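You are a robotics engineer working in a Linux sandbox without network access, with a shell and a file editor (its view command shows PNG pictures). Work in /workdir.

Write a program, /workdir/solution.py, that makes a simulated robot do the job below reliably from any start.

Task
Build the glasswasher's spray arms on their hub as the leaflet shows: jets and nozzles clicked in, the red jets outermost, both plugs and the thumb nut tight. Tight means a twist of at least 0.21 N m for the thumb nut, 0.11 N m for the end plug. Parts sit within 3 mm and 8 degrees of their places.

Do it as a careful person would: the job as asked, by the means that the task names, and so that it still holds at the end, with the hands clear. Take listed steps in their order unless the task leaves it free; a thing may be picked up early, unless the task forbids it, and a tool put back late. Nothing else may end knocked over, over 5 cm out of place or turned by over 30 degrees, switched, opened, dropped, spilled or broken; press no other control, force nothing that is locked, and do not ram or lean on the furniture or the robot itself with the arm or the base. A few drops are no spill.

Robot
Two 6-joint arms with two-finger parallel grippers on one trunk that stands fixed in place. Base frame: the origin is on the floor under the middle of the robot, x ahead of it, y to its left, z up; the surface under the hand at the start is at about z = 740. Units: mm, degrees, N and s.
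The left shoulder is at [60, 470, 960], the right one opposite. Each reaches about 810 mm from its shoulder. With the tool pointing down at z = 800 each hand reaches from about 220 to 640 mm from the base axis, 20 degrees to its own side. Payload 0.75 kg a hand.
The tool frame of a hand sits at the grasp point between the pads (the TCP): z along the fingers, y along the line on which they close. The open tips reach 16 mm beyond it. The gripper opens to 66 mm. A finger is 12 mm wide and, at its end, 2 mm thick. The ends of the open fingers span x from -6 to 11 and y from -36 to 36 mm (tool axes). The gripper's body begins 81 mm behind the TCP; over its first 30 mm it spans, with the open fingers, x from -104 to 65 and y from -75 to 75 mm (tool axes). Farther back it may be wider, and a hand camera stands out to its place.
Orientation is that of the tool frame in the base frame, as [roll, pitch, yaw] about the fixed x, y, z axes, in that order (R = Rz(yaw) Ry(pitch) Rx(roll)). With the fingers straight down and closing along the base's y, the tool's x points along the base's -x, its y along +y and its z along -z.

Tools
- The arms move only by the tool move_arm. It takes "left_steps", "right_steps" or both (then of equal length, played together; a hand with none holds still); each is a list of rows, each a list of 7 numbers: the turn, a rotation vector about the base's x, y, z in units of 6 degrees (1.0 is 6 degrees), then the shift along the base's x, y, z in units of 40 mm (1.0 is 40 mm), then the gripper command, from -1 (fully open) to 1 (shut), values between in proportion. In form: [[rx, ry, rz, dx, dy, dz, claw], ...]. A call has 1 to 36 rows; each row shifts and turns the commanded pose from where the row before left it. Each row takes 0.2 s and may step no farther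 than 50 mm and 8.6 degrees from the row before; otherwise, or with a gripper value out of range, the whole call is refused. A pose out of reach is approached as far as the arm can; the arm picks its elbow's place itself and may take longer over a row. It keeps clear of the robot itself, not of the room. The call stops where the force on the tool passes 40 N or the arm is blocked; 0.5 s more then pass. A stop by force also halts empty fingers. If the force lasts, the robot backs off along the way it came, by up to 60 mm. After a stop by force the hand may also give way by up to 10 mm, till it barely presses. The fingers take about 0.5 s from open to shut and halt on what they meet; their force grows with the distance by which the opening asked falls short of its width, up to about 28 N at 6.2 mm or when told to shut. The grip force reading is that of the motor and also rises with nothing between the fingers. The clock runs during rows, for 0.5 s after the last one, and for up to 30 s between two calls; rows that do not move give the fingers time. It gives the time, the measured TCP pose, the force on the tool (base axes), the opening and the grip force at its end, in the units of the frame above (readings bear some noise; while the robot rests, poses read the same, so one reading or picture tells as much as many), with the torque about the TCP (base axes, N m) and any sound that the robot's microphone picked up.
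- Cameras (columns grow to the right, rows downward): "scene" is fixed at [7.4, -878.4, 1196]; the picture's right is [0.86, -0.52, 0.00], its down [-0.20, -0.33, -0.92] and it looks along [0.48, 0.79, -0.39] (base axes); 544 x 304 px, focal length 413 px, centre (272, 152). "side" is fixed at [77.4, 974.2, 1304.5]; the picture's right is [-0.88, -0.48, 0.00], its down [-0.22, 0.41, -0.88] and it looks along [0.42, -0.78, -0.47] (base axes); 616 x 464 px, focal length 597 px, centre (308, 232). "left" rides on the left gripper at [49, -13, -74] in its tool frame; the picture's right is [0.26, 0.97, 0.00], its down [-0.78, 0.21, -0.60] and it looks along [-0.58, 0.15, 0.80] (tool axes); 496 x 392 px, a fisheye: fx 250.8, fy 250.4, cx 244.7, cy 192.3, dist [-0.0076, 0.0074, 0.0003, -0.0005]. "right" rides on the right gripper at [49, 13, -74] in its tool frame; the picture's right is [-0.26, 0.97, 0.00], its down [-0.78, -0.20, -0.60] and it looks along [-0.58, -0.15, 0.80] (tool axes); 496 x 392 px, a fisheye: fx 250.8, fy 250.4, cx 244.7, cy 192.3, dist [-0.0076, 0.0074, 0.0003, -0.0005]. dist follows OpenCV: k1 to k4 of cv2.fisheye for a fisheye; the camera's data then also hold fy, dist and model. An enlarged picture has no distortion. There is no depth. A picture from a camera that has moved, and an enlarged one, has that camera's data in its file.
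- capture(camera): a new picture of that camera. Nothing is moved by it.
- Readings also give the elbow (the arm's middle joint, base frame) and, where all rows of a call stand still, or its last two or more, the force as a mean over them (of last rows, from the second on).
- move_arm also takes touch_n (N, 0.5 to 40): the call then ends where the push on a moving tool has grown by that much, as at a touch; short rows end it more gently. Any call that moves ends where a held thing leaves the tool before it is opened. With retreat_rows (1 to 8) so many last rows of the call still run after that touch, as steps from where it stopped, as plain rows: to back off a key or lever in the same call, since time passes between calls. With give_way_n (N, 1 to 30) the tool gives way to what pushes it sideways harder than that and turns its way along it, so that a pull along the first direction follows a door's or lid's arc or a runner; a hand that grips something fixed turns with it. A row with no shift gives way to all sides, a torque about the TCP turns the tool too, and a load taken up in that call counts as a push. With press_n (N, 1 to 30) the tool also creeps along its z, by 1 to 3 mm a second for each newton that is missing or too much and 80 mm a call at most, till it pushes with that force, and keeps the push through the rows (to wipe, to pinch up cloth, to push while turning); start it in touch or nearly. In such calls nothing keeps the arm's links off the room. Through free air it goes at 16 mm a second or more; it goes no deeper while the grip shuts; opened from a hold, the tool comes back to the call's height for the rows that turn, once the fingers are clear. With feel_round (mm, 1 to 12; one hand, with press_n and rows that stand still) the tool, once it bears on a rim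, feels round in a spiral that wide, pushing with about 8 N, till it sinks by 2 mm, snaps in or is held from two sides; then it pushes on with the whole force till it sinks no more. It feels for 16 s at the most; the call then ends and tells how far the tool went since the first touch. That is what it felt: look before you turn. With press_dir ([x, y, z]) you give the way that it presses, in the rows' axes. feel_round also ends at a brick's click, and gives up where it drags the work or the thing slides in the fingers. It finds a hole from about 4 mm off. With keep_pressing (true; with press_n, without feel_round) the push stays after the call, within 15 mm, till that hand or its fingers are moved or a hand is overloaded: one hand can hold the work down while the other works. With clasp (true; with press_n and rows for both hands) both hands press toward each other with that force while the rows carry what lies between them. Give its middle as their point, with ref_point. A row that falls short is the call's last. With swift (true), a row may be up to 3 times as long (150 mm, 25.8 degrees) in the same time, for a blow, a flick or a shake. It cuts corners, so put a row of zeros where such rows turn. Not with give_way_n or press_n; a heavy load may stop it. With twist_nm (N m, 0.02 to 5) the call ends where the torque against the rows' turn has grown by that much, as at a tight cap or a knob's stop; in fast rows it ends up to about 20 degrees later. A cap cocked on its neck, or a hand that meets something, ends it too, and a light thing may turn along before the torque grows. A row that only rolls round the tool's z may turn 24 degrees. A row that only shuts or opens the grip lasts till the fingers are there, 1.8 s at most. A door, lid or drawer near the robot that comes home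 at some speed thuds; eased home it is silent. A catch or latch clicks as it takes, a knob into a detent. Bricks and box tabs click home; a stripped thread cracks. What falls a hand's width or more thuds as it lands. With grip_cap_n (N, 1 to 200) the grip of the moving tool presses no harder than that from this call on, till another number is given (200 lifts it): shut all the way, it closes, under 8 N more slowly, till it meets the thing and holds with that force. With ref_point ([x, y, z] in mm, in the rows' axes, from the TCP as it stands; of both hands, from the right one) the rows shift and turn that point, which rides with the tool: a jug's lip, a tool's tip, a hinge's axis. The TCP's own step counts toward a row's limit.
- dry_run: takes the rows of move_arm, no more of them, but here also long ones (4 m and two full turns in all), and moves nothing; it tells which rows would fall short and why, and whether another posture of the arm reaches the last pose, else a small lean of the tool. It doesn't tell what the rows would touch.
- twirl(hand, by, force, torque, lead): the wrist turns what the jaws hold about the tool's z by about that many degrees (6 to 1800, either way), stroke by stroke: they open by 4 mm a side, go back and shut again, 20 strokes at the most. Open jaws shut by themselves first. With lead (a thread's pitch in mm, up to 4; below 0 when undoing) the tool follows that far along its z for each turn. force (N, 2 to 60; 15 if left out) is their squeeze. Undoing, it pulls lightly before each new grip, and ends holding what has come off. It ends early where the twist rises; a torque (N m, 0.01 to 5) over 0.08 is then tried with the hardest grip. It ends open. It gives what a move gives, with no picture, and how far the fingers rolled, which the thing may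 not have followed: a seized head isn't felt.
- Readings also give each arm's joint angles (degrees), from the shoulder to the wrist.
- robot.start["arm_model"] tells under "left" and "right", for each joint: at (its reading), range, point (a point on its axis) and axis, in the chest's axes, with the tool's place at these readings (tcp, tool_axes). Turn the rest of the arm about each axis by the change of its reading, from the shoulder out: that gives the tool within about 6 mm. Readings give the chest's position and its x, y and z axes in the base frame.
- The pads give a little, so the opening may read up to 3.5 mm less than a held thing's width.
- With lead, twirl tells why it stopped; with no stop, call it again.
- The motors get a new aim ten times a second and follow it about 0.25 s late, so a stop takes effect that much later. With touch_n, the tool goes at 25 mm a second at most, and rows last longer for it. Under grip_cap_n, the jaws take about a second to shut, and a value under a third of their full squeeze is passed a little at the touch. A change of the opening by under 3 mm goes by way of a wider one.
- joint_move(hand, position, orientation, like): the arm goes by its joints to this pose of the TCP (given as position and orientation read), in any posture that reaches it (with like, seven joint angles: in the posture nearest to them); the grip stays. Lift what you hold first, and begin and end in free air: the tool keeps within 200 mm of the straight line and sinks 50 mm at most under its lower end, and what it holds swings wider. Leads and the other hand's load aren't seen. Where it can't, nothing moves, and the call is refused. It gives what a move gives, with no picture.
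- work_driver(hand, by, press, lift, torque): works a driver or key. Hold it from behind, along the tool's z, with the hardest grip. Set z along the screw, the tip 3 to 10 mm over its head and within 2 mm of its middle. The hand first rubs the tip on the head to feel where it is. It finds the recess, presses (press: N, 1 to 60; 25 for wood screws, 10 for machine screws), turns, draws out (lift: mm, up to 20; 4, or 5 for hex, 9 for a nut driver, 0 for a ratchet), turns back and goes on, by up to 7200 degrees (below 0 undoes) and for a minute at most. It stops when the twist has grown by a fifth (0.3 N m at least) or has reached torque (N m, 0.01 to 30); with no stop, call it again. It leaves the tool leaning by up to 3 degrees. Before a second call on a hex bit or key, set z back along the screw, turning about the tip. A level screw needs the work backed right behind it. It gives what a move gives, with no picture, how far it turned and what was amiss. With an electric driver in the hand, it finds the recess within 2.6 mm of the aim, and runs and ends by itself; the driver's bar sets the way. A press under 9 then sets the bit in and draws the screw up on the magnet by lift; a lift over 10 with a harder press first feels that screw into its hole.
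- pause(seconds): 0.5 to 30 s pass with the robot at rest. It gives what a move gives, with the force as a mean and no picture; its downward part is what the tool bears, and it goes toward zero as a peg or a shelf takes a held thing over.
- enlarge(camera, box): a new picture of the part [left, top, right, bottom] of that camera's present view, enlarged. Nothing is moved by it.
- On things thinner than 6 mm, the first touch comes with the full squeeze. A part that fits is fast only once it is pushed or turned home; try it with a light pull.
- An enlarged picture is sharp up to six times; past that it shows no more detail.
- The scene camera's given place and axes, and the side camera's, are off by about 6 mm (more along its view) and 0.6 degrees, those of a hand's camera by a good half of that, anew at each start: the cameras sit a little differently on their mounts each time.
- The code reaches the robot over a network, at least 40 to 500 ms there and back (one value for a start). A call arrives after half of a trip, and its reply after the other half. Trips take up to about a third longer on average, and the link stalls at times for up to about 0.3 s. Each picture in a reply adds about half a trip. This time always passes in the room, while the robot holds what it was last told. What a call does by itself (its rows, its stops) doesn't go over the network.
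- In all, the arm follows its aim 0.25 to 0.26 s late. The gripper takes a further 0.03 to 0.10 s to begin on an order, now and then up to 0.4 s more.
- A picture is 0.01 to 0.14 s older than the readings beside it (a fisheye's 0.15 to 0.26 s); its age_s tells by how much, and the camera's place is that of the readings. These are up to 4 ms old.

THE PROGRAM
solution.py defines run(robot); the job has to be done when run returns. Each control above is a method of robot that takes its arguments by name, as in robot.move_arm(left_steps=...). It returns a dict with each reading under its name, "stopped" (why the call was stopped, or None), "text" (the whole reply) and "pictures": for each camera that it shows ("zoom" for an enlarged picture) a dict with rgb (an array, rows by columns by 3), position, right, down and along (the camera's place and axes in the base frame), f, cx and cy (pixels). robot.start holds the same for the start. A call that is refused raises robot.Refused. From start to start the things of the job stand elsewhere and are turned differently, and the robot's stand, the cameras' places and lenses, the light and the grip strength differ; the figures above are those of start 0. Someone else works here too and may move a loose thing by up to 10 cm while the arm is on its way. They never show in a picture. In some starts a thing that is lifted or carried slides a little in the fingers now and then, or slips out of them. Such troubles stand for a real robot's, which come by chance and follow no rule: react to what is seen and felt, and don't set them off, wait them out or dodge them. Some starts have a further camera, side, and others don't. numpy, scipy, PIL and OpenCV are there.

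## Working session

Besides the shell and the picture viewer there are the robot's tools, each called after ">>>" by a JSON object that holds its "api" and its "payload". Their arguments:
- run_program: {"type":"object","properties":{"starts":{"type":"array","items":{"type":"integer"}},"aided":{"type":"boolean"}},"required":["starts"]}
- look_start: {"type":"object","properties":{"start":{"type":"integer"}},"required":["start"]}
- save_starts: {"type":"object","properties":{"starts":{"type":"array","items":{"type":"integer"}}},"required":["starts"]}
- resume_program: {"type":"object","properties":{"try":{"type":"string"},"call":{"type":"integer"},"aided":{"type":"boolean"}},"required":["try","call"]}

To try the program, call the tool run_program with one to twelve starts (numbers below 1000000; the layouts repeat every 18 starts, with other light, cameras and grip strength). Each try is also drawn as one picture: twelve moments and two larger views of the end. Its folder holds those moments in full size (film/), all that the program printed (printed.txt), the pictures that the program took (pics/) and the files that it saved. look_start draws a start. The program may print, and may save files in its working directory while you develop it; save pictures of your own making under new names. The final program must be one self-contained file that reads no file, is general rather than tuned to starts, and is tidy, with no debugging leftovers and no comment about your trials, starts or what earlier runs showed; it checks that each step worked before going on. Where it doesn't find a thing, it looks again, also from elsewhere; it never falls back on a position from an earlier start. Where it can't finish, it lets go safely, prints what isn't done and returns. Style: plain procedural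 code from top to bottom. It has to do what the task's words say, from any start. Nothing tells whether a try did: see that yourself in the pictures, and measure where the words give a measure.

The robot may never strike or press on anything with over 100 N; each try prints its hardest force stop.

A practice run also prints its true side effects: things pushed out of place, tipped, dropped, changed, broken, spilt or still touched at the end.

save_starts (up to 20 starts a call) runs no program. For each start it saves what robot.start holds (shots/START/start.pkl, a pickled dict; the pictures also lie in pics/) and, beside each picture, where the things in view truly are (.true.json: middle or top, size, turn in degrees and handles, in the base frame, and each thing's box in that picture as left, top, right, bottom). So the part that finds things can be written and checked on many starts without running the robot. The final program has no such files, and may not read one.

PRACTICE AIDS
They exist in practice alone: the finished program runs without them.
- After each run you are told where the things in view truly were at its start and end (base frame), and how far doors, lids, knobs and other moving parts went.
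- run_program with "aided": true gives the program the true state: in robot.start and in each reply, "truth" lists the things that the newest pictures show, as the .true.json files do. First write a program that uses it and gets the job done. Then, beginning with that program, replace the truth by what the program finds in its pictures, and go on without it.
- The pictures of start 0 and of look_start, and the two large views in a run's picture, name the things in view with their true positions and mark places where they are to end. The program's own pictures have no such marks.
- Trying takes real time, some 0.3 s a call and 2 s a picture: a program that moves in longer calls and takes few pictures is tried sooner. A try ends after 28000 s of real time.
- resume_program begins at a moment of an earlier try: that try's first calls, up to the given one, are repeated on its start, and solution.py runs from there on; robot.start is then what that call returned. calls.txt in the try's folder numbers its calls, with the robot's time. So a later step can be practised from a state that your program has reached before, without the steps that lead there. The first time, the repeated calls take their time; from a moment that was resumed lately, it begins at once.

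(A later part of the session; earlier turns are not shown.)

```bash
cd /workdir; cat dev/src/f_plan.py dev/src/g_act.py dev/src/h_moves.py
```

```text
# ---------------------------------------------------------------- keeping clear

BODY_BALLS = np.array([(x, y, -96, 16) for x in (-22, -2, 16) for y in range(-60, 61, 24)]
                      + [(x, y, z, 18) for x, z in ((47, -88), (50, -115)) for y in (-24, 0, 24)]
                      + [(-88, 0, -114, 24), (-55, 0, -130, 24), (-25, 0, -125, 24), (0, 0, -145, 42), (0, 0, -200, 42)], float)


def hand_balls(opening):
    """Balls (x, y, z, radius in the tool's axes) that fill the gripper."""
    balls, table = [], np.array(FINGER)[::-1]
    for z in (15.6, 10, 2, -9, -24, -42, -62):
        back, front, inner, outer = (np.interp(z, table[:, 0], column) for column in table.T[1:])
        radius = (outer - inner) / 2
        balls += [(x, side * (opening / 2 + inner + radius), z, radius) for side in (-1, 1)
                  for x in np.linspace(back + radius, front - radius, 3)]
    return np.vstack([balls, BODY_BALLS])


def thing_balls(shape):
    """Balls, in its own axes, that cover a thing."""
    points = grid(np.linspace(-1, 1, 2 * int(shape.blocks[:, 0].max() / 20) + 1),
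                  np.linspace(-1, 1, 2 * int(shape.blocks[:, 1].max() / 20) + 1))
    radius = min(shape.blocks[:, 1].max(), 15)
    points = points * (shape.blocks[:, :2].max(0) - radius)
    return np.c_[points, np.full((len(points), 2), [min(shape.middle, radius - 2), radius])]


def points_of(thing):
    """Middles and radii of the balls that cover a thing where it is."""
    balls = thing_balls(thing.shape)
    return thing.place + balls[:, :3] @ thing.axes.T, balls[:, 3]


def obstacles(*without):
    return [thing for thing in world.room + world.trays + [world.hub] + world.loose + list(world.fitted.values())
            if not any(thing is other for other in without)]


def clearance(hand, joints, balls, things, far=40.0):
    """The least gap between the things and the forearm or the tool's balls, at each row of joint angles."""
    places, axes = pose_of(hand, joints)
    elbows, wrists = elbow_and_wrist(hand, joints)
    forearm = wrists[:, None] + np.array([[0.2], [0.4], [0.6]]) * (elbows - wrists)[:, None]
    points = np.hstack([places[:, None] + balls[:, :3] @ inverse(axes), forearm]).reshape(-1, 3)
    radii, gaps = np.tile(np.r_[balls[:, 3], [40] * 3], len(joints)), np.full(len(points), far)
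    x, y, bottom = points[:, 0].copy(), points[:, 1].copy(), points[:, 2] - radii - far
    for thing in things:
        span, top = thing.shape.reach + far + radii, thing.place[2] + thing.shape.height
        top = top if thing.axes[2, 2] > 0.999 else top + thing.shape.reach
        near = np.flatnonzero((bottom < top) & (np.abs(x - thing.place[0]) < span) & (np.abs(y - thing.place[1]) < span))
        gaps[near] = np.minimum(gaps[near], distance_to(thing, points[near]) - radii[near])
    return gaps.reshape(len(joints), -1).min(1)


def carried_balls(hand):
    balls = hand_balls(hand.opening if hand.held is None else hand.span)
    if hand.held is None:
        return balls
    own = thing_balls(hand.held.shape)
    return np.vstack([balls, np.c_[hand.hold[0] + own[:, :3] @ hand.hold[1].T, own[:, 3]]])


def route(hand, goal):
    """A short path of joint angles to the goal that rises over, or draws back from, whatever is in the way."""
    start = true_joints(hand)
    length = path_lengths(hand, np.linspace(start, goal, 12))[-1]
    count = int(np.clip(length / 18, 3, 70))
    nodes = grid(np.arange(count), np.arange(20), np.arange(3))
    joints = (start + nodes[:, :1] / (count - 1) * (goal - start) + nodes[:, 1:2] * [0, -1.8, 0, 0, 1.8, 0]
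              + nodes[:, 2:] * [0, -7.0, 14, 0, -7, 0])
    joints[:, 4] = np.clip(joints[:, 4], min(start[4], goal[4], 16), max(start[4], goal[4], 116))
    gaps = clearance(hand, joints, carried_balls(hand), obstacles(hand.held))
    toll = 1 + ((40 - gaps) / 13) ** 4 + 1e4 * (joint_margin(hand, joints) < -4)
    a, b = cKDTree(nodes).query_pairs(1.8, output_type="ndarray").T
    lengths = norm((nodes[a] - nodes[b]) * [length / count + 1, 15, 45]) * (toll[a] + toll[b])
    before = dijkstra(coo_matrix((lengths, (a, b)), shape=(len(nodes),) * 2), False, 0, True)[1]
    chain = [(count - 1) * 60]
    while chain[-1]:
        chain.append(before[chain[-1]])
    path = joints[chain[::-1]]
    padded = np.vstack([2 * path[0] - path[:0:-1], path, 2 * path[-1] - path[-2::-1]])
    if gaps[chain].min() < 8: log("route tight", gaps[chain[::-1]])  #DBG
    return gaussian_filter1d(padded, 1.0, axis=0)[len(path):2 * len(path) - 1]


# ---------------------------------------------------------------- choosing grips

# A grip is (lean from the part's axis, extra height, azimuth about that axis, roll). Its style is what stays the same
# when the part is carried; a roll of 90 degrees holds a lying part by its ends.
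STYLES = np.vstack([grid(np.arange(-172.5, 181, 7.5), [0, 3.5], [0], [0]), grid([0], [0, 1.5], [0], [-90, 90])])
GRIP_DEPTH, GAP, HOVER, SPARE_REACH = 4.5, 4.0, 42.0, 9.0


def is_endwise(grip):
    return np.abs(np.asarray(grip)[..., 3]) > 45


def grip_width(thing, grip):
    return thing.shape.height if is_endwise(grip) else thing.shape.width


def grip_pose(thing, grip):
    """The tool's pose on a thing; the tips stay above the foot of the band by which it is held."""
    lean, extra, azimuth, roll = np.moveaxis(np.asarray(grip, float), -1, 0)
    low, high = thing.shape.band
    low += np.maximum(1.5 + (thing.shape.width / 2 + GAP) * np.abs(np.sin(np.radians(roll))), high - low - 14)
    cosine, sine = np.cos(np.radians(lean)), np.abs(np.sin(np.radians(lean)))
    height = np.where(cosine > 0, np.minimum(low + GRIP_DEPTH * cosine + 5 * sine + extra, max(high, 8) + 2 * cosine),
                      np.minimum(low + 5, thing.shape.height - 2 + GRIP_DEPTH * cosine - 5 * sine) - extra)
    height, depth = np.where(is_endwise(grip), thing.shape.middle, height), GRIP_DEPTH - extra * is_endwise(grip)
    axes = thing.axes @ tool_axes(azimuth, lean, roll)
    return thing.place + height[..., None] * thing.axes[:, 2] - apply(axes, FINGERTIP - depth[..., None] * UP), axes


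def pose_costs(hand, places, axes, opening, things, rise=15.0):
    """What each pose of the tool costs: awkward postures, narrow room and poses that failed before cost more.

    Up on the work the arm has to keep some reach to spare, for corrections.
    """
    joints, tilt = joints_of(hand, places, axes), tilt_of(-axes[..., 2])
    before = joints_of(hand, places - HOVER * axes[..., 2], axes)
    spare = SPARE_REACH * (places[:, 2:] > TABLE + 75) * unit(elbow_and_wrist(hand, joints)[1] - hand.shoulder)
    margin = np.min([joint_margin(hand, joints_of(hand, places + shift, axes)) for shift in (spare, rise * UP)], 0)
    margin = np.minimum(margin, joint_margin(hand, joints))
    good = (margin > 1.5) & (joint_margin(hand, before) > -3) & (tilt < 63)
    costs = np.full(len(places), np.inf)
    if good.any():
        balls = hand_balls(min(66, opening))
        balls[:, 3] += np.interp(balls[:, 2], [-90, 0, 10], [4, -1, -2])
        room = np.minimum(clearance(hand, joints[good], balls, things, 15),
                          clearance(hand, before[good], hand_balls(min(66, opening + 22)), things, 15))
        costs[good] = 8 * np.exp(-room) + 0.5 * np.exp(-room / 6)
    for place, failed in hand.failures:
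        costs += 2.0 * (norm(places - place) < 35) * ((axes * failed).sum((1, 2)) > 2.75)
    return (costs + (tilt / 45) ** 4 + 0.5 * (axes[:, 2, 0] > 0.1) + 3 * np.exp(-np.maximum(margin, 0) / 5)
            + (joints[:, 3] / 200) ** 2 + (joints[:, 5] / 200) ** 2)


def grip_costs(hand, thing, grips, things, gap=GAP, rise=15.0):
    shallow = grips[:, 1] * (0.25 if thing.shape.height < 10 else 0.03)
    shallow = shallow + (np.maximum(np.abs(grips[:, 0]) - 35, 0) / 10) ** 2 * (thing.shape.stem > 0 and is_aloft(thing))
    return (pose_costs(hand, *grip_pose(thing, grips), grip_width(thing, grips[0]) + 2 * gap, things, rise)
            + ((grips[:, 0] - 10) / 90) ** 2 + shallow + (wrap(grips[:, 3], 90) / 10) ** 2 + is_endwise(grips))


def best_grips(thing, things, gap=GAP, may_roll=False):
    """By hand and style, the cost of the best grip on a thing in this pose, and that grip."""
    may_roll = may_roll and (not thing.shape.round or abs(thing.axes[2, 2]) < 0.5)
    turns = grid([0], [0], np.arange(0, 360, 12 if thing.shape.round else 180), np.arange(-12, 13, 6) if may_roll else [0])
    grips = (STYLES[:, None] + turns).reshape(-1, 4)
    likely = tilt_of(-grip_pose(thing, grips)[1][..., 2]) < 63
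    costs = np.full((len(world.hands), len(grips)), np.inf)
    for own, hand in zip(costs, world.hands):
        for group in filter(np.any, (likely & is_endwise(grips), likely & ~is_endwise(grips))):
            own[group] = grip_costs(hand, thing, grips[group], things, gap)
    costs = costs.reshape(len(world.hands), len(STYLES), -1)
    return Record(costs=costs.min(2), grips=grips[np.arange(len(STYLES)) * len(turns) + costs.argmin(2)])


# ---------------------------------------------------------------- moving the hands

def park_joints(hand):
    return joints_of(hand, np.array([340, hand.side * 560, 980]), tool_axes(hand.side * 10, -10))


def lead(hand, joints):
    """Takes the hand through free air; False if the move was stopped or the hand didn't get there."""
    hand.bias = np.zeros(6)
    for _ in range(2):
        if not follow([(hand, route(hand, joints))], rest=1):
            return False
        if norm(true_pose(hand)[0] - pose_of(hand, joints)[0]) < 20:
            return True
        log("STUCK", hand.name, true_joints(hand), joints)  #DBG
        anchor(hand)
    return False


def park(hand):
    """Takes the hand to its own side; False if it doesn't get there."""
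    return np.abs(true_joints(hand) - park_joints(hand)).max() < 8 or lead(hand, park_joints(hand))


def travel(hand, place, axes):
    """Takes the hand to a pose with the other hand out of its way."""
    return park(next(other for other in world.hands if other is not hand)) and lead(hand, joints_of(hand, place, axes))


def glide(hand, place, axes, speed=12.0, **options):
    """A short straight move; False if it was stopped."""
    here, held = true_pose(hand)
    share = np.linspace(0, 1, int(norm(place - here) / 15) + 2)[1:, None]
    waypoints = joints_of(hand, here + share * (place - here), turn(share * turn_of(axes @ held.T)) @ held)
    done = follow([(hand, waypoints)], speed, **options)
    log("      glide", (true_pose(hand)[0] - place), "F", np.array(reading(hand, "force")), options.get("force", ""))  #DBG
    return done


def settle(hand, place, axes, tolerance, tries=4):
    """Glides to a pose in free air and corrects what sag and friction leave over; False if it doesn't get there."""
    for attempt in range(tries):
        if not glide(hand, place, axes):
            return False
        here, held = true_pose(hand)
        miss = norm((here + held @ FINGERTIP - place - axes @ FINGERTIP) * [1, 1, 0.4])
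        hand.bias = np.clip(hand.bias + 0.45 * (true_joints(hand) - joints_of(hand, place, axes)), -1, 1)
        if miss < tolerance + 0.15 * attempt:
            break
    if miss > tolerance + 2.5:
        log("UNSETTLED", miss)  #DBG
        anchor(hand)
    return miss <= tolerance + 2.5


def relax(hand):
    """Takes the strain out of the joints, so that the hand stays where it is when it lets go."""
    read = joints_of(hand, *read_pose(hand))
    play([(hand, within_rows(hand, np.linspace(hand.command, read - sag_and_friction(read)[0] - hand.bias / 2, 3)[1:]))])


def back_off(hand, distance=HOVER):
    place, axes = true_pose(hand)
    return glide(hand, place - distance * axes[:, 2], axes, 20, rest=1)


def set_jaws(hand, opening):
    hand.opening = float(np.clip(opening, 0, 66))
    play([(hand, np.tile(hand.command, (3, 1)))])


def is_gripped(hand):
    """Whether the opening of the shut fingers is that of the thing they reached for."""
    return -4.5 < reading(hand, "opening") - hand.span < 1


def held_pose(hand):
    place, axes = true_pose(hand)
    return posed(hand.held, place + axes @ hand.hold[0], axes @ hand.hold[1])


def note_hold(hand, thing, place, axes):
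    """Notes how the thing sits in the tool when that has this pose."""
    hand.hold = (axes.T @ (thing.place - place), axes.T @ thing.axes)


def tool_for(hand, place, axes):
    """The tool's pose that brings the held thing to this pose."""
    tool = axes @ hand.hold[1].T
    return place - tool @ hand.hold[0], tool


# ---------------------------------------------------------------- planning a part's way

NO_WAY = Record(cost=np.inf, goal=None)


def widened(thing, margin):
    """The area that a thing covers, with a margin."""
    blocks = thing.shape.blocks[:1] + [margin, margin, margin, 0, 0, 0]
    return Record(place=thing.place, axes=thing.axes, shape=shape_of(thing.shape.solids, blocks))


def intrudes(part, areas):
    points, radii = points_of(part)
    return any((plan_distance(area, points) < radii).any() for area in areas)


def staying(part):
    """The loose parts that are not moved to make room for this one: small ones make room for large ones."""
    return [other for other in world.loose if other is not part and (part.shape.small or not other.shape.small)]


def blockers(part, poses):
    """The small parts that have to be moved before a large one can take these poses."""
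    areas = [] if part.shape.small else [widened(pose, 20) for pose in poses]
    return [other for other in world.loose if other.shape.small and intrudes(other, areas)]


def room_at(points, things):
    """How far points on the table lie from the things, the hub, the trays' rims and the table's edge."""
    return np.min([plan_distance(thing, points) for thing in things + [world.hub]]
                  + [np.abs(plan_distance(tray, points) + 2) - 3 for tray in world.trays]
                  + [-plan_distance(world.table, points) - 10, distance_to(world.leaflet, points)], 0)


def waiting_poses(part, avoid, hands):
    """A few good poses, with their tolls, in which the part can wait within reach of all these hands."""
    places = grid(np.arange(280, 660, 10), np.arange(-700, 701, 10), [TABLE])
    places[:, 2] = floor_height(places, world.trays)
    unfit = places[:, 2] > TABLE + (6 if part.shape.hue == "black" else 10)  # the rack, and black on the dark mat
    room = np.where(unfit, 0, room_at(places, avoid + staying(part)))
    poses, tree = [], cKDTree(places[:, :2])
    for yaw in [0] if part.shape.round else range(0, 180, 15):
        spare, lines = room - part.shape.spread, [(places - hand.shoulder) * [1, 1, 0] for hand in hands]
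        reach = [norm(line) for line in lines]
        if not part.shape.round:
            length = np.linspace(-1, 1, 25)[:, None] * (part.shape.spread - 10) * heading(yaw)
            cells = tree.query((places[:, None] + length)[..., :2], distance_upper_bound=8)[1]
            spare = np.r_[room, 0][cells].min(1) - part.shape.width / 2
            reach = [60 + np.hypot(np.maximum(np.abs(line @ heading(yaw)) - 90, 0), line @ heading(yaw + 90)) for line in lines]
        tolls = np.maximum(np.max(reach, 0) - 570, 0) / 30 + norm(places - part.place) / (300 if len(hands) == 1 else 1500)
        tolls = np.where(spare > 3, tolls + 5 * np.exp(-spare / 8), np.inf)
        for _ in range(3 if part.shape.round else 1):
            if np.isfinite(tolls.min()):
                poses.append((tolls.min(), posed(part, places[tolls.argmin()], about(2, yaw))))
                tolls[norm(places - places[tolls.argmin()]) < 70] = np.inf
    poses = sorted(poses, key=lambda pose: pose[0])[:5]
    return poses + (lying_poses(poses[:2]) if part.axes[2, 2] < 0.5 else [])


def lying_poses(poses):
    """The part on its side, in all directions, at the places of these upright poses."""
    sides = about(2, np.arange(0, 360, 45)) @ about(1, 90)
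    return [(toll, posed(pose, pose.place + pose.shape.spread * UP - pose.shape.middle * axes[:, 2], axes))
            for toll, pose in poses for axes in sides]


def handle_of(thing):
    """Where a thing is pushed along: the hub by its boss, a part by a spot on its top."""
    if thing.kind == "hub":
        return new_thing("boss", thing.place)
    return new_thing("spot", thing.place + thing.shape.height * thing.axes[:, 2])


def swing_strain(hand, places):
    """A cost for drawing the hub to these places: the arm's first joint is too weak to draw it across the arm."""
    lever = np.cross(world.hub.place - hand.shoulder, unit((places - world.hub.place) * [1, 1, 0]))[..., 2]
    return 2 * (lever / 400) ** 6


def plan_slide(thing, place):
    """The best hand and grip for sliding a thing to a place; the hub is too heavy to follow by friction alone."""
    grips, best = grid(np.arange(-52.5, 53, 7.5), [0], np.arange(0, 360, 12), [0]), NO_WAY
    for hand in world.hands:
        worst = np.zeros(len(grips))
        for there in np.linspace(thing.place, place, 4):
            now = posed(thing, there, thing.axes)
            worst = np.maximum(worst, grip_costs(hand, handle_of(now), grips, obstacles(thing) + [now] * (thing is world.hub), 7, 25))
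        if thing is world.hub:
            worst += swing_strain(hand, place) + 5 * np.cos(np.radians(grips[:, 2] - bearing(place - thing.place))) ** 4
        if worst.min() < best.cost:
            best = Record(cost=worst.min(), part=thing, hand=hand, grip=grips[worst.argmin()], goal=now, slides=True)
    return best


def sliding_places(part):
    """Places to which a flat part can be slid."""
    points, radii = points_of(part)
    shifts = np.array([length * heading(way) for length in ((20, 60) if part.shape.round else (50, 90, 130))
                       for way in range(0, 360, 20)])
    gaps = room_at(points + np.linspace(0, 1, 14)[:, None, None, None] * shifts[:, None], staying(part)) - radii
    return part.place + shifts[(gaps > np.minimum(gaps[0] - 1, 10)).all((0, 2))]


def way_of(part, goal):
    return [posed(part, place, part.axes) for place in np.linspace(part.place, goal.place, 6)[1:]]


def plan_fetch(part, end, things, limit):
    """The cheapest slide under a limit that brings a part to where it can be gripped."""
    best = Record(cost=limit)
    for place in sliding_places(part):
        there = posed(part, place, part.axes)
        grips = best_grips(there, things, may_roll=True).costs
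        rest = (4 + len(blockers(part, way_of(part, there)))
                + (min((grips + end.costs).min(), grips.min() + end.costs.min() + 9) if end else grips.min() + 2))
        if rest < best.cost:
            leg = plan_slide(part, place)
            best = min(best, Record(**{**vars(leg), "cost": rest + leg.cost / 2}), key=lambda option: option.cost)
    return best if best.cost < limit else NO_WAY


def plan_way(part, seat, avoid):
    """The first leg of the cheapest way to the seat, or just out of the way if there is no seat.

    A leg keeps one grip; between two legs the part waits on the table.
    """
    def leg(first, second, goal, more):
        costs = first.costs + second.costs
        best = np.unravel_index(costs.argmin(), costs.shape)
        return Record(cost=costs[best] + more, part=part, hand=world.hands[best[0]], grip=first.grips[best], goal=goal,
                      slides=False)

    things = obstacles(part)
    start, end = best_grips(part, things, may_roll=True), seat and best_grips(seat, things, 3)
    legs = [NO_WAY, leg(start, end, seat, 0)] if seat else [NO_WAY]
    things = obstacles(*world.loose) + staying(part)
    if legs[-1].cost > 5 and np.isfinite(start.costs.min()):
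        taker = world.hands[start.costs.min(1).argmin()]
        stops = [Record(toll=toll + len(blockers(part, [pose])), pose=pose, on=best_grips(pose, things),
                        off=best_grips(pose, things, may_roll=True))
                 for hands in (world.hands, [taker]) for toll, pose in waiting_poses(part, avoid, hands)]
        onward = np.array([leg(stop.off, end, seat, 3).cost if seat else 0 for stop in stops])
        if seat:
            between = np.array([[leg(a.off, b.on, None, 3 + b.toll).cost for b in stops] for a in stops])
            onward = np.minimum(onward, (between + onward).min(-1, initial=np.inf))
        legs += [leg(start, stop.on, stop.pose, rest + stop.toll / 2) for stop, rest in zip(stops, onward)]
    best = min(legs, key=lambda option: option.cost)
    if best.cost > 7 and start.costs.min() > 3 and not part.shape.stem and part.axes[2, 2] > 0.9:
        best = min(best, plan_fetch(part, end, things, best.cost), key=lambda option: option.cost)
    if best.goal is not None and best.goal is not seat:
        poses = way_of(part, best.goal) if best.slides else [best.goal]
        for other in blockers(part, poses):
            return plan_way(other, None, avoid + [widened(pose, 22) for pose in poses])
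    return best
```

```bash
cd /workdir; cat dev/src/i_hub.py dev/src/j_see.py dev/src/b_calib.py
```

```text
# ---------------------------------------------------------------- a site for the hub

def keep_out(site):
    """The areas that have to be free for sliding the hub to a site and for building on it there."""
    way = np.linspace(world.hub.place, site, int(norm(site - world.hub.place) / 25) + 2)
    return ([new_thing("round the plate", place, world.hub.axes) for place in way]
            + [new_thing(kind, site, world.hub.axes) for kind in ("under the wash arm", "under the rinse arm")])


def in_the_way(areas):
    """The loose parts that reach into the areas; the parts that go on before the arms may lie under these."""
    early = [kind for kind, *_ in STEPS[:WASH_ARM + 1]]
    return [part for part in world.loose if intrudes(part, areas[:-2] if part.kind in early else areas)]


def site_costs(sites):
    """How awkward it is to build at each site; the plugs and the nut need a hand nearly straight above them."""
    def reach(offsets):
        points = sites[:, None] + np.array(offsets) @ world.hub.axes.T
        return np.min([norm((points - hand.shoulder)[..., :2]) for hand in world.hands], 0).max(1)

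    way = np.linspace(world.hub.place, sites, 6)
    rim = way[:, :, None] + edge_of(rectangle(200, 140), 0, 20)[:, :3] @ world.hub.axes.T
    gaps, shift = np.min([plan_distance(tray, rim).min(2) for tray in world.trays], 0), norm(sites - world.hub.place)
    free = ((gaps[-1] > 18) & (gaps > np.minimum(gaps[0] - 1, 18)).all(0) & (plan_distance(world.table, rim[-1]).max(1) < -12)
            & (sites[:, 0] - np.abs(world.hub.axes[0, :2] * [162, 129]).max() > 225))
    screws, nozzles = np.maximum(reach([(162, 0, 0), (-162, 0, 0)]), reach([(0, 0, 0)]) + 8), reach([(0, 115, 0), (0, -115, 0)])
    return (np.where(free | (shift < 1), 0, np.inf) + (np.maximum(screws - 570, 0) / 22) ** 2
            + (np.maximum(nozzles - 620, 0) / 30) ** 2 + shift / 400 + 1.0 * (shift > 1)
            + np.min([swing_strain(hand, sites) for hand in world.hands], 0) / 2)


def building_cost(site):
    """What it costs to clear the site and to put the screen and both arms on there; thought through, not done."""
    hub, loose, areas = world.hub, world.loose, keep_out(site)
    cost = 0.6 * len(in_the_way(areas))
    world.loose = [posed(part, part.place, part.axes) for part in loose if not part.shape.small]
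    for part in in_the_way(areas):
        leg = plan_way(part, None, areas)
        cost += leg.cost + 1
        move_to(part, leg.goal or part)
    cost += min(plan_hub_slide(site).cost, 15) / 3 if norm(site - hub.place) > 1 else 0
    world.hub = posed(hub, site, hub.axes)
    for step in (0, WASH_ARM, RINSE_ARM):
        cost += sum(min(plan_way(part, seat_of(step), keep_out(site)).cost, 60) / 1.5 for part in loose_for(step))
        world.loose = [part for part in world.loose if part.kind != STEPS[step][0]]
        world.fitted[step] = seat_of(step)
    world.hub, world.loose, world.fitted = hub, loose, {}
    return cost


def choose_site():
    """The place for the hub where building costs least, with the cost of getting it there."""
    sites = np.vstack([world.hub.place, grid(np.arange(320, 600, 10), np.arange(-450, 451, 10), [world.hub.place[2]])])
    costs, best = site_costs(sites), (np.inf, world.hub.place)
    for _ in range(40):
        index = costs.argmin()
        if costs[index] + 3 >= best[0]:
            break
        best = min(best, (costs[index] + building_cost(sites[index]), sites[index]), key=lambda option: option[0])
        costs[(norm(sites - sites[index]) < 35) & (np.arange(len(sites)) > 0)], costs[index] = np.inf, np.inf
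    log("site", best, site_costs(best[1][None]))  #DBG
    return best[1]


def plan_hub_slide(site):
    """The slide to the site, or as far toward it as one grip serves."""
    legs = [(plan_slide(world.hub, world.hub.place + share * (site - world.hub.place)), share) for share in (1, 0.75, 0.5, 0.25)]
    return min(legs, key=lambda option: option[0].cost - 12 * option[1])[0]


# ---------------------------------------------------------------- looking over the table

SURVEY = [(330, 520, 990, 5, -20), (440, 570, 970, 25, -20), (530, 480, 970, -10, -20), (560, 330, 970, -50, -5),
          (330, 330, 1000, -20, -15), (320, 150, 1000, -35, 0), (470, 170, 980, -55, 12), (540, 230, 960, -30, 42),
          (560, 230, 960, -135, -8), (400, 260, 980, 50, 8), (480, 400, 970, 130, -10)]


def sweep(shift):
    """Pictures from both hands over the whole table; the right hand mirrors the left, some poses ahead of it."""
    views = []
    for index in range(len(SURVEY)):
        moves = []
        for hand, ahead in zip(world.hands, (0, 5)):
            x, y, z, yaw, lean = SURVEY[(index + ahead) % len(SURVEY)] + np.array(shift)
            hand.opening, hand.bias = 66.0, np.zeros(6)
            moves.append((hand, [joints_of(hand, np.array([x, hand.side * y, z]), tool_axes(hand.side * yaw, lean))]))
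        follow(moves, rest=2)
        views += [take_view(hand) for hand in world.hands]
    return views


def follow_carriers(measured=None):
    """Sets the fitted parts, but for one that was just measured, where they rest; the arms keep their turn."""
    for step, part in sorted(world.fitted.items()):
        seat = seat_of(step)
        play = 0 if part.shape.round else np.clip(bearing(part.axes[:, 0] @ seat.axes), -ARM_PLAY, ARM_PLAY)
        if part is not measured:
            part.place, part.axes = seat.place + part.proud * seat.axes[:, 2], seat.axes @ about(2, play)


def survey():
    """Finds the fixtures and all loose parts; while one is missing, it looks again from other places."""
    wanted, views = [kind for step, (kind, *_) in enumerate(STEPS) if step not in world.fitted], []
    log("SURVEY")  #DBG
    for shift in ((0, 0, 0, 0, 0), (-25, 35, 15, -15, 0), (-10, -30, 10, 15, 5)):
        for hand in world.hands if world.hub else ():
            park(hand)
        views += sweep(shift)
        if world.hub is None:
            world.leaflet = find_leaflet(calibrate(views))
            world.room = [new_thing("ground", [0, 0, TABLE]), new_thing("crossbar", [60, 0, TABLE]), world.leaflet]
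            balance_colours(views)
        maps = top_views(views)
        hub = find_fixtures(views, maps)
        if hub and world.hub:
            move_to(world.hub, hub)
            follow_carriers()
        world.hub = world.hub or hub
        if world.hub:
            world.loose = find_parts(views, maps, wanted)
            if len(world.loose) == len(wanted):
                return
    if world.hub is None:
        raise RuntimeError("the hub or a tray was not found")


# ---------------------------------------------------------------- looking closely

def look(hand, point, size):
    """An enlarged picture of about so many mm round a point."""
    place, axes = camera_pose(hand, *true_pose(hand))
    half = np.clip(hand.lens.focal[0] * size / norm(point - place) / 2, 42, 150)
    middle = np.clip(to_pixels(hand.lens, (point - place) @ axes), half, hand.lens.size - half)
    return take_view(hand, np.r_[middle - half, middle + half].round())


def on_plane(view, pixels, height):
    lines = rays(view, pixels)
    return view.place + lines * (height - view.place[2]) / np.minimum(lines[..., 2:], -0.05)


def silhouette(part, view):
    """The area that a small part covers in the picture, at a quarter of its size."""
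    mask = np.zeros(view.lens.size[::-1] // 4, np.uint8)
    rings = [project(view, part.place + np.c_[circle(radius, count=16), np.full(16, height)] @ part.axes.T)
             for radius, height in part.shape.profile if radius]
    for pair in zip(rings[:-1], rings[1:]):
        cv2.fillConvexPoly(mask, cv2.convexHull(np.clip(4 * np.vstack(pair) - 6, -1e5, 1e5).astype(np.int32)), 1, shift=4)
    return mask


def colour_patch(part, view):
    """The patch of the part's colour next to where it is expected, and the pixels whose colour can be trusted."""
    size = tuple(view.lens.size // 4)
    pixels = grid(np.arange(size[1]), np.arange(size[0]))[:, ::-1].reshape(size[::-1] + (2,)) * 4 + 1.5
    middle, trusted = project(view, middle_of(part)), cv2.resize(usable(view), size, interpolation=cv2.INTER_AREA) == 255
    if part.shape.hue is None:
        return Record(share=0 * trusted, trusted=0 * trusted, middle=middle, area=1)
    for other in obstacles(part):
        if other.shape.hue == part.shape.hue and norm(other.place - part.place) < 90:
            trusted &= cv2.dilate(silhouette(other, view), np.ones((5, 5))) == 0
        if part.shape.hue == "black" and other.kind in ("mat tray", "rack", "hub"):
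            trusted &= plan_distance(other, on_plane(view, pixels, TABLE + 9)) > 8
    share = colour_share(view.hand, cv2.resize(view.rgb, size, interpolation=cv2.INTER_AREA), part.shape.hue) * trusted
    scale, area = view.lens.focal[0] / norm(part.place - view.place), silhouette(part, view).sum() + 1
    for _ in range(5):
        near = share * (norm(pixels - middle) < scale * (np.hypot(part.shape.spread, part.shape.middle) + 4))
        middle = ((near[..., None] * pixels).sum((0, 1)) + 0.1 * area * middle) / (near.sum() + 0.1 * area)
    return Record(share=near, trusted=trusted, middle=middle, area=area)


def overlap(part, view, patch):
    """How well the part's silhouette and the patch agree; 0.8 where the colours tell nothing."""
    mask = silhouette(part, view) * patch.trusted
    return (((mask * patch.share).sum() + 0.08 * patch.area) / (np.maximum(mask, patch.share).sum() + 0.1 * patch.area))


def resting_pose(part, view, patch, axes):
    """The part with these axes, resting on the floor where the patch is."""
    radii, heights = np.transpose(part.shape.profile)
    lowest = ((heights - part.shape.middle) * axes[2, 2] - radii * norm(axes[:2, 2])).min()
    floor = part.place[2] if is_aloft(part) else floor_height(middle_of(part), world.trays + [world.hub])
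    level, pixel = floor - lowest, patch.middle
    for _ in range(2):
        pose = posed(part, on_plane(view, pixel, level) - part.shape.middle * axes[:, 2], axes)
        cells = np.argwhere(silhouette(pose, view) * patch.trusted)
        pixel = pixel + (patch.middle - cells.mean(0)[::-1] * 4 - 1.5 if len(cells) > 0.3 * patch.area else 0)
    return pose


def identify(part, view):
    """The pose of a small part in a picture: as expected, or else leaning, lying or upside down."""
    patch, others = colour_patch(part, view), [thing for thing in world.fitted.values() if thing is not part]
    glossy = part.shape.hue == "black"

    def tried(pose, tilt, tries):
        result = fit(pose, [view], [2.5, 2.5, 2, tilt, tilt, 0], pose.axes, others, tries=tries)
        result.overlap = overlap(result, view, patch)
        result.score = result.support + result.overlap * (0.5 if glossy else 1) + 0.05 * (result.axes[2, 2] > 0.99)
        return result

    best = tried(part, 4, 400)
    if best.support < 0.55 or best.overlap < 0.78:
        poses = [resting_pose(part, view, patch, about(2, yaw) @ about(1, tilt)) for tilt in range(0, 181, 18)
                 for yaw in np.linspace(0, 360, int(20 * np.sin(np.radians(tilt)) + 1.5), endpoint=False)]
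        likely = sorted(poses, key=lambda pose: -overlap(pose, view, patch))[:6]
        plain = [poses[0], poses[-1]] + [pose for pose in poses if abs(pose.axes[2, 2]) < 0.1][::2]
        plain += [posed(part, part.place + tilt / 8 * (UP + heading(yaw)), about(2, yaw) @ about(1, tilt))
                  for yaw in range(0, 360, 45) for tilt in (14, 28) if is_aloft(part)]
        rough = sorted([tried(pose, 10, 120) for pose in likely + plain], key=lambda pose: -pose.score)
        best = max([best] + [tried(pose, 5, 300) for pose in rough[:3]], key=lambda pose: pose.score)
    if best.axes[2, 2] < 0 and part.kind in ("bearing ring", "spacer sleeve", "thrust washer"):
        best.place, best.axes = best.place + part.shape.height * best.axes[:, 2], best.axes @ about(0, 180)
    inner = silhouette(best, view) * patch.trusted
    filled = ((inner * patch.share).sum() + 0.08 * patch.area) / (inner.sum() + 0.1 * patch.area)
    needed = 0.33 + 0.12 * glossy if best.overlap > 0.55 else 0.5 if filled > 0.75 else 0.58 if glossy else 1
    return best if best.support > needed else Record(**{**vars(best), "support": 0.0})


def unspun(thing, axes):
    """A round thing turned about its own axis so that it comes nearest to these axes."""
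    between = thing.axes.T @ axes
    spin = np.degrees(np.arctan2(between[1, 0] - between[0, 1], between[0, 0] + between[1, 1]))
    return posed(thing, thing.place, thing.axes @ about(2, spin * thing.shape.round))


def inspect(hand, thing, doubt=1.0):
    """Measures a loose thing from where the hand is; False if it isn't there."""
    if thing.shape.small:
        result = identify(thing, look(hand, middle_of(thing), 35 + 4 * thing.shape.spread))
    else:
        views, others = [look(hand, middle_of(thing), 300)], list(world.fitted.values())
        tilt = 0.3 if thing is world.hub else 1.0
        spread = np.array([3, 3, 2, tilt, tilt, 0 if thing.shape.round else 1.5 * doubt])
        result = fit(thing, views, spread, others=others)
        if result.support < 0.45 or doubt > 1:
            wider = fit(thing, views, spread * [3, 3, 2, 3, 3, 2], others=others, tries=1500)
            result = max(result, fit(wider, views, np.minimum(spread, 2), others=others), key=lambda pose: pose.support)
    log("  inspect", thing.kind, "v", len(DBG.views) - 1, result.place, "d", result.place - thing.place, "tilt", tilt_of(result.axes[:, 2]), "sup", result.support, getattr(result, "overlap", ""))  #DBG
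    if result.support > 0.33:
        move_to(thing, unspun(result, thing.axes))
    return result.support > 0.33


def see_held(hand):
    """Measures how the part sits in the fingers."""
    part, (place, axes) = held_pose(hand), true_pose(hand)
    views, others = [look(hand, middle_of(part), min(4.5 * part.shape.spread, 250))], list(world.fitted.values())
    result = fit(part, views, [2, 0.7, 2, 1, 5, 1], axes, others)
    if result.support < 0.45:
        wider = fit(part, views, [5, 0.8, 5, 2, 18, 2], axes, others, tries=1200)
        result = max(result, wider, key=lambda pose: pose.support)
    log("  held", "v", len(DBG.views) - 1, axes.T @ (result.place - part.place), axes.T @ turn_of(result.axes @ part.axes.T), "sup", result.support)  #DBG
    if result.support > 0.3:
        note_hold(hand, result, place, axes)


def see_carrier(hand, step, others, pushed=False):
    """Measures the hub or arm that the step's part goes on; False if it isn't where it was.

    An arm lies level unless it is pushed, and the hub is where its middle is.
    """
    if not pushed:
        follow_carriers()
    carrier, under = carrier_of(step), STEPS[step][1]
    riders = [seat_of(other) for other in world.done if other != step and STEPS[other][1] == under is not None]
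    others = others + [world.hub] * (under is not None) + [
        thing for other, thing in world.fitted.items() if thing is not carrier and not (thing.shape.stem and other in world.done)]
    if under is None:
        views = [look(hand, carrier.place + 135 * UP, 80), look(hand, carrier.place + 10 * UP, 400)]
        spread = np.array([2, 2, 1.5, 0.3, 0.3, 0.7])
    else:
        views = [look(hand, seat_of(step).place + 10 * UP, 130), look(hand, middle_of(carrier), 400)]
        spread = np.array([1.2, 1.2, 1.5, 1.0, 1.6, 2] if pushed else [2, 2, 1.5, 0.6, 0.5, 2.5])
    result = fit(carrier, views, spread, carrier.axes, others, riders)
    if result.support < 0.4 and result.count >= 60:
        wider = fit(carrier, views, spread * [4, 4, 1, 1.5, 1.5, 2.5], carrier.axes, others, riders, 1200)
        result = wider if wider.support > result.support + 0.12 else result
    log("  carrier", "v", len(DBG.views) - 2, result.place, "d", result.place - carrier.place, turn_of(result.axes @ carrier.axes.T), "sup", result.support, result.count)  #DBG
    if result.support > 0.25:
        move_to(carrier, result)
        if under is not None:
            seat = seat_of(under)
            play = bearing(carrier.axes[:, 0] @ seat.axes)
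            world.hub.place = world.hub.place + (carrier.place - seat.place) * [1, 1, 0]
            world.hub.axes = about(2, play - np.clip(play, -ARM_PLAY, ARM_PLAY)) @ world.hub.axes
        follow_carriers(carrier)
    return result.support > 0.25 or result.count < 60


# ---------------------------------------------------------------- calibration

def feature_matches(views):
    """View numbers and camera rays of the features that two pictures share."""
    sift, found = cv2.SIFT_create(1200, contrastThreshold=0.012, enable_precise_upscale=True), []
    for view in views:
        keys, marks = sift.detectAndCompute(cv2.cvtColor(view.rgb, cv2.COLOR_RGB2GRAY), clear_of_fingers(view, 3))
        found.append((to_rays(view.lens, np.array([key.pt for key in keys])),
                      np.sqrt(marks / marks.sum(1, keepdims=True))))
    pairs, first, second = [], [], []
    for i, (rays_i, marks_i) in enumerate(found):
        for j, (rays_j, marks_j) in enumerate(found[:i]):
            likeness = marks_i @ marks_j.T
            best, rows = likeness.argmax(1), np.arange(len(likeness))
            top, mutual = likeness[rows, best], likeness.argmax(0)[best] == rows
            likeness[rows, best] = 0
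            good = mutual & (1 - top < 0.62 * (1 - likeness.max(1)))
            pairs += [(i, j)] * good.sum()
            first.append(rays_i[good])
            second.append(rays_j[best[good]])
    return np.array(pairs), np.vstack(first), np.vstack(second)


def set_calibration(values, views):
    for hand, own in zip(world.hands, values.reshape(2, 12)):
        hand.offset = own[:6]
        hand.mount = (hand.given_mount[0] + own[6:9], turn(own[9:]) @ hand.given_mount[1])
    for view in views:
        locate_view(view)


def calibrate(views):
    """Finds the joints' true zeros and the cameras' true mounts, so that the rays of shared features meet.

    Returns the points where they meet.
    """
    pairs, first, second = feature_matches(views)
    spread = np.tile([0.7, 0.7, 0.7, 2.5, 2.5, 2.5, 2.5, 2.5, 2.5, 0.3, 0.3, 0.3], 2)

    def misfit(values):
        set_calibration(values, views)
        places, axes = np.array([view.place for view in views]), np.array([view.axes for view in views])
        a, b = apply(axes[pairs[:, 0]], first), apply(axes[pairs[:, 1]], second)
        base, across = places[pairs[:, 1]] - places[pairs[:, 0]], np.cross(a, b)
        skew = (base * across).sum(1) / np.hypot(norm(np.cross(base, a)), norm(np.cross(base, b)))
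        ranges = [(np.cross(base, ray) * across).sum(1) / (norm(across) ** 2 + 1e-9) for ray in (b, a)]
        ahead = (np.minimum(*ranges) > 60) & (np.maximum(*ranges) < 2500)
        return np.degrees(skew), ahead, places[pairs[:, 0]] + ranges[0][:, None] * a

    values = np.zeros(24)
    for scale in np.r_[np.geomspace(3, 0.1, 16), [0.1] * 4]:
        skew, ahead, _ = misfit(values)
        slopes = np.stack([(misfit(values + 0.01 * step)[0] - skew) / 0.01 for step in np.eye(24)], 1)
        weight = ahead / (1 + (skew / scale) ** 2) ** 2 / (2 * scale) ** 2
        normal = slopes.T @ (weight[:, None] * slopes) + np.diag(spread ** -2.0)
        values = values - np.linalg.solve(normal, slopes.T @ (weight * skew) + values / spread ** 2)
    skew, ahead, points = misfit(values)
    agree = ahead & (np.abs(skew) < 0.15)
    log("calibration", len(skew), agree.sum(), values, np.sqrt(np.diag(np.linalg.inv(normal))) * 10)  #DBG
    DBG.cal = values  #DBG
    return points[agree]
```

```bash
cd /workdir; sed -n 1,290p dev/src/k_do.py
```

```text
# ---------------------------------------------------------------- taking and leaving parts

def approach(leg):
    """Hovers over the leg's thing and measures it; False if the plan has to be made anew."""
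    hand, thing = leg.hand, leg.part

    def target():
        return handle_of(thing) if leg.slides else thing

    def cost():
        return grip_costs(hand, target(), leg.grip[None], obstacles(thing))[0]

    planned, expected = posed(thing, thing.place, thing.axes), cost()
    place, axes = grip_pose(target(), leg.grip)
    hand.opening = min(66, thing.shape.spread * 2 + 30)
    if not travel(hand, place - (HOVER + 25 * (thing is world.hub)) * axes[:, 2], axes):
        back_off(hand)
        survey()
        return False
    if not inspect(hand, thing) and not (back_off(hand, 30) and inspect(hand, thing)):
        world.missed.append(planned)
        survey()
        return False
    shift = norm(planned.place - thing.place)
    return (shift < 2.5 or shift < 12 and cost() < expected + 1.5) and angle_between(planned.axes[:, 2], thing.axes[:, 2]) < 10


def reach_in(hand, thing, grip, gap=GAP):
    """Brings the open fingers round a thing, first to just before it; False if they don't get there."""
    place, axes = grip_pose(thing, grip)
    hand.span = grip_width(thing, grip)
    hand.opening = min(66, hand.span + 2 * gap) if hand.span else 0
    before = np.clip(thing.shape.band[1] - (place + axes @ FINGERTIP - thing.place) @ thing.axes[:, 2], 8, 16) + 6
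    return settle(hand, place - before * axes[:, 2], axes, 1.8, 3) and settle(hand, place, axes, 1.4, 2)


def grasp(hand, thing, grip, gap=GAP):
    """Shuts the fingers on a thing; if they don't hold it alone and squarely, they let go and back off."""
    if reach_in(hand, thing, grip, gap):
        set_jaws(hand, 0)
        log("  grip", reading(hand, "opening"), reading(hand, "gripper_force"))  #DBG
        if is_gripped(hand):
            return True
        set_jaws(hand, hand.span + 2 * gap)
    hand.failures.append(grip_pose(thing, grip))
    back_off(hand)
    return False


def take_hold(hand, part, grip):
    """Notes the part as held; the fingers have centred and squared it."""
    place, axes = grip_pose(part, grip)
    miss = axes.T @ (true_pose(hand)[0] - place) * [1, 0, 1]
    place, axes = grip_pose(part, np.r_[grip[:3], 90 * round(grip[3] / 90)])
    note_hold(hand, part, place + axes @ miss, axes)
    hand.held, part.turned = part, 0.0


def is_lost(hand, step=None):
    """Whether the part has left the fingers; if so, it is looked for, first at the step's seat if that is near."""
    if reading(hand, "opening") > hand.span / 2:
        return False
    log("LOST", hand.held.kind, true_pose(hand)[0])  #DBG
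    part, near = hand.held, step is not None and norm(seat_offset(step, held_pose(hand))) < 45
    hand.held = None
    call("pause", seconds=2)
    back_off(hand, 25)
    if near:
        move_to(part, seat_of(step))
    else:
        survey()
    return True


def let_go(hand):
    part = hand.held
    relax(hand)
    move_to(part, held_pose(hand))
    set_jaws(hand, hand.span + 2 * GAP)
    hand.held = None
    back_off(hand)


def best_release(hand, goal, rise):
    """The cost and the axes of the best way to turn the held part at its goal; a thread needs room to be started."""
    turns = goal.axes @ about(2, np.arange(0, 360, 6 if goal.shape.round else 180))
    costs = pose_costs(hand, *tool_for(hand, goal.place, turns), hand.span + 6, obstacles(hand.held), rise)
    if goal.kind in TWIST and is_aloft(goal):
        costs = costs + np.mean([np.minimum(np.roll(costs, steps), 12) for steps in range(12)], 0)
    return costs.min(), turns[costs.argmin()]


def bring_over(hand, goal, height):
    """Carries the held part to so far above its goal and looks how it sits; returns its axes there, or None."""
    for _ in range(2):
        cost, axes = best_release(hand, goal, 15)
        if cost > 40:
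            return None
        place, tool = tool_for(hand, goal.place + height * goal.axes[:, 2] * (goal.axes[2, 2] > 0.5)
                               + height * UP * (goal.axes[2, 2] <= 0.5), axes)
        if not travel(hand, place, tool) or not is_gripped(hand):
            return None
        see_held(hand)
        if norm(turn_of(held_pose(hand).axes @ axes.T)) < 8:
            break
    return axes


def put_down(hand, goal):
    """Sets the held part on the table; False if it is still in the hand."""
    part, axes = hand.held, bring_over(hand, goal, 22)
    if axes is not None and settle(hand, *tool_for(hand, goal.place + 5 * UP, axes), 2, 2):
        glide(hand, *tool_for(hand, goal.place - 2 * UP, axes), 4)
        if not is_lost(hand):
            let_go(hand)
            if not inspect(hand, part):
                survey()
        return True
    return is_lost(hand)


def set_aside(hand):
    """Puts the held part down wherever its grip allows."""
    part = hand.held
    move_to(part, held_pose(hand))
    poses = waiting_poses(part, keep_out(world.hub.place) + [other for other in world.loose if other is not part], [hand])
    if part.shape.round:
        poses += lying_poses(poses[:2])
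    costs = [toll + 5 * (pose.axes[2, 2] < 0.5) + best_release(hand, pose, 15)[0] for toll, pose in poses]
    if not any(put_down(hand, poses[index][1]) for index in np.argsort(costs)[:3]):
        raise RuntimeError(f"no place was found for the {part.kind}")


def slide(leg):
    """Draws the hub by its boss, or a flat part under the fingertips, over the table."""
    hand, thing, shift = leg.hand, leg.part, (leg.goal.place - leg.part.place) * [1, 1, 0]
    if thing is world.hub:
        force, ready = 12 * unit(shift), grasp(hand, handle_of(thing), leg.grip, 7)
    else:
        force, ready = 1.5 * unit(shift) - 4 * UP, reach_in(hand, handle_of(thing), leg.grip) or not back_off(hand)
        ready = ready and glide(hand, true_pose(hand)[0] - 3 * UP, true_pose(hand)[1], 4, force=force * UP)
    if not ready:
        return
    (start, axes), origin, count = true_pose(hand), thing.place, int(norm(shift) / 30) + 1
    for index in range(1, count + 5):
        target = start + shift * min(1, index / count)
        if not glide(hand, target, axes, 9, force=force):
            break
        thing.place = origin + (true_pose(hand)[0] - start) * [1, 1, 0]
        miss = (true_pose(hand)[0] - target) * [1, 1, 0]
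        if index >= count and miss @ unit(shift) > -5:
            break
        if thing is world.hub:
            force = force - 0.4 * miss
            force *= min(1, 22 / norm(force))
    relax(hand)
    if thing is world.hub:
        set_jaws(hand, 54)
    back_off(hand, HOVER + 25)
    set_jaws(hand, 66)
    if not inspect(hand, thing, 6):
        survey()


# ---------------------------------------------------------------- fitting parts

CLICKING = ("red jet", "blue jet", "nozzle")
TWIST = {"end plug": 0.11, "thumb nut": 0.21}  # N m
THREAD = {"end plug": 4.5, "thumb nut": 8.0}  # mm that are screwed down
MOST_TURN = 3600  # degrees within which a part that is on its thread gets tight


def has_clicked():
    """Whether a jet or nozzle was heard to click home in this try, and none to pop out since."""
    return world.heard.rfind("snap") > world.heard.rfind("pop")


def heights_of(step):
    """How far above its seat a part is clear of its carrier, and how far above it the two first fit closely."""
    kind, _, (_, _, height), _ = STEPS[step]
    if SHAPES[kind].stem:
        return SHAPES[kind].stem, SHAPES[kind].stem
    return 152 - height, (54 if height < 54 else 130 if height < 130 else 152) - height


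def seat_offset(step, part):
    seat = seat_of(step)
    return (part.place - seat.place) @ seat.axes


def is_at_seat(part, step):
    return norm(seat_offset(step, part)) < 16


def over_seat(hand, step, aim, offset, spin=0.0):
    """The tool's pose that holds the part at this offset from its aim: a shift on its seat and a turn about it."""
    seat = seat_of(step)
    return tool_for(hand, seat.place + (aim.shift + offset) @ seat.axes.T, seat.axes @ about(2, aim.yaw + spin))


def lower(hand, step, aim, height, push, wiggle=False):
    """Pushes the held part toward a height over its seat, if asked in a small circle.

    Returns the height that it gets to, or infinity if the hand meets hard resistance.
    """
    gap = seat_offset(step, held_pose(hand))[2] - height
    offsets = np.linspace([0, 0, height + gap], [0, 0, height], int(abs(gap) / 15) + 2)[1:]
    if wiggle:
        offsets = height * UP + np.r_[[1.6] * 12, 0][:, None] * heading(np.arange(13) * 45)
    waypoints = joints_of(hand, *over_seat(hand, step, aim, offsets))
    moved = follow([(hand, waypoints)], 1.5 if wiggle else 12 if gap > 20 else 4, force=-push * UP)
    log("    at", height, push, "wiggle" * wiggle, seat_offset(step, held_pose(hand)), world.heard.strip(), np.array(reading(hand, "force")))  #DBG
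    return seat_offset(step, held_pose(hand))[2] if moved and reading(hand, "force")[2] < 18 + push else np.inf


def has_entered(hand, step):
    """Looks whether the held part stands upright and well inside its hole or on its stud."""
    see_held(hand)
    see_carrier(hand, step, [held_pose(hand)], pushed=True)
    part = held_pose(hand)
    tilt = angle_between(part.axes[:, 2], seat_of(step).axes[:, 2])
    log("    entered?", seat_offset(step, part), "tilt", tilt)  #DBG
    depth, most_tilt = (1.8, 10) if part.kind in CLICKING else (3.3, 7)
    return seat_offset(step, part)[2] < heights_of(step)[1] - depth and tilt < most_tilt


def sinks(hand, step, aim, height, enough, pushes):
    """Lowers the held part toward a height, with one push after the other, till it is low enough or blocked."""
    for push in pushes:
        reached = lower(hand, step, aim, height - (push > 0), push, wiggle=push == 3)
        if reached < enough or np.isinf(reached):
            break
    return reached < enough


def slip_over(hand, step, aim):
    """Lets the held part down the spindle: first over the place where the two fit closely, then home."""
    entry = heights_of(step)[1]
    return sinks(hand, step, aim, entry - 9, entry - 3, (0, 2, 3)) and sinks(hand, step, aim, 0, 2.2, (0, 2, 3, 7))


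def click_in(hand, step, aim):
    """Pushes the held part into its hole till it clicks; the arm tilts under the push, so it is measured anew."""
    for push, wiggle in ((0, False), (3, False), (3, True), (6, False), (8, False), (11, False)):
        blocked = push > 3 and not has_entered(hand, step) or np.isinf(lower(hand, step, aim, 0, push, wiggle))
        if blocked or has_clicked():
            return has_clicked()
    return has_entered(hand, step)


def start_thread(hand, step, aim):
    """Sets the held part on its thread and gives it a first part of a turn, so that it stands by itself."""
    if np.isinf(lower(hand, step, aim, 3, 0)) or np.isinf(lower(hand, step, aim, 3, 1.5)):
        return False
    if not any(np.isfinite(lower(hand, step, aim, 3, push, True)) and has_entered(hand, step) for push in (1.5, 3)):
        return False
    places, axes = over_seat(hand, step, aim, seat_offset(step, held_pose(hand)) * UP, -np.arange(0, 91, 10))
    costs = pose_costs(hand, places, axes, hand.span + 6, obstacles(hand.held), 5)
    count = max(1, np.argmax(np.r_[costs > 10, True]))
    log("    thread start", 10 * count - 10)  #DBG
    follow([(hand, joints_of(hand, places[:count], axes[:count]))], 30, force=-1.0 * UP, twist_nm=0.15)
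    return True


def is_seated(hand, step, part):
    """Looks whether the part sits upright on its carrier, and notes how far it stands proud."""
    see_carrier(hand, step, [part])
    seat = seat_of(step)
    guess = unspun(posed(part, seat.place + part.proud * seat.axes[:, 2], seat.axes), part.axes) if part.shape.round else part
    views, others = [look(hand, middle_of(guess), min(35 + 4 * part.shape.spread, 300))], [world.hub, *world.fitted.values()]
    for spread in ([1.2, 1.2, 2.5, 2, 2, 0], [3, 3, 3, 7, 7, 0]) if part.shape.small else ([2, 2, 2, 1, 1, 2 * (not part.shape.round)],):
        result = fit(guess, views, spread, seat.axes, others, tries=int(200 * spread[0]) + 200)
        if result.support > 0.5:
            break
    offset, tilt = seat_offset(step, result), angle_between(result.axes[:, 2], seat.axes[:, 2])
    log("  seated?", step, "v", len(DBG.views) - 1, offset, "tilt", tilt, "sup", result.support)  #DBG
    aside, highest = (6, heights_of(step)[1] + 1.5) if part.kind in TWIST else (3.5, heights_of(step)[1] - 2 if part.shape.stem else 3.5)
    if result.support < 0.35 or norm(offset[:2]) > aside or tilt > 7 or not -6 < offset[2] < highest:
        return False
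    move_to(part, result)
    part.proud = np.clip(offset[2], 0, THREAD.get(part.kind, 3))
    return True


def list_as_fitted(step, part):
    world.loose = [other for other in world.loose if other is not part]
    part.axes = part.axes @ about(2, 180 * (part.axes[:, 0] @ seat_of(step).axes[:, 0] < 0))
    world.fitted[step] = part
```

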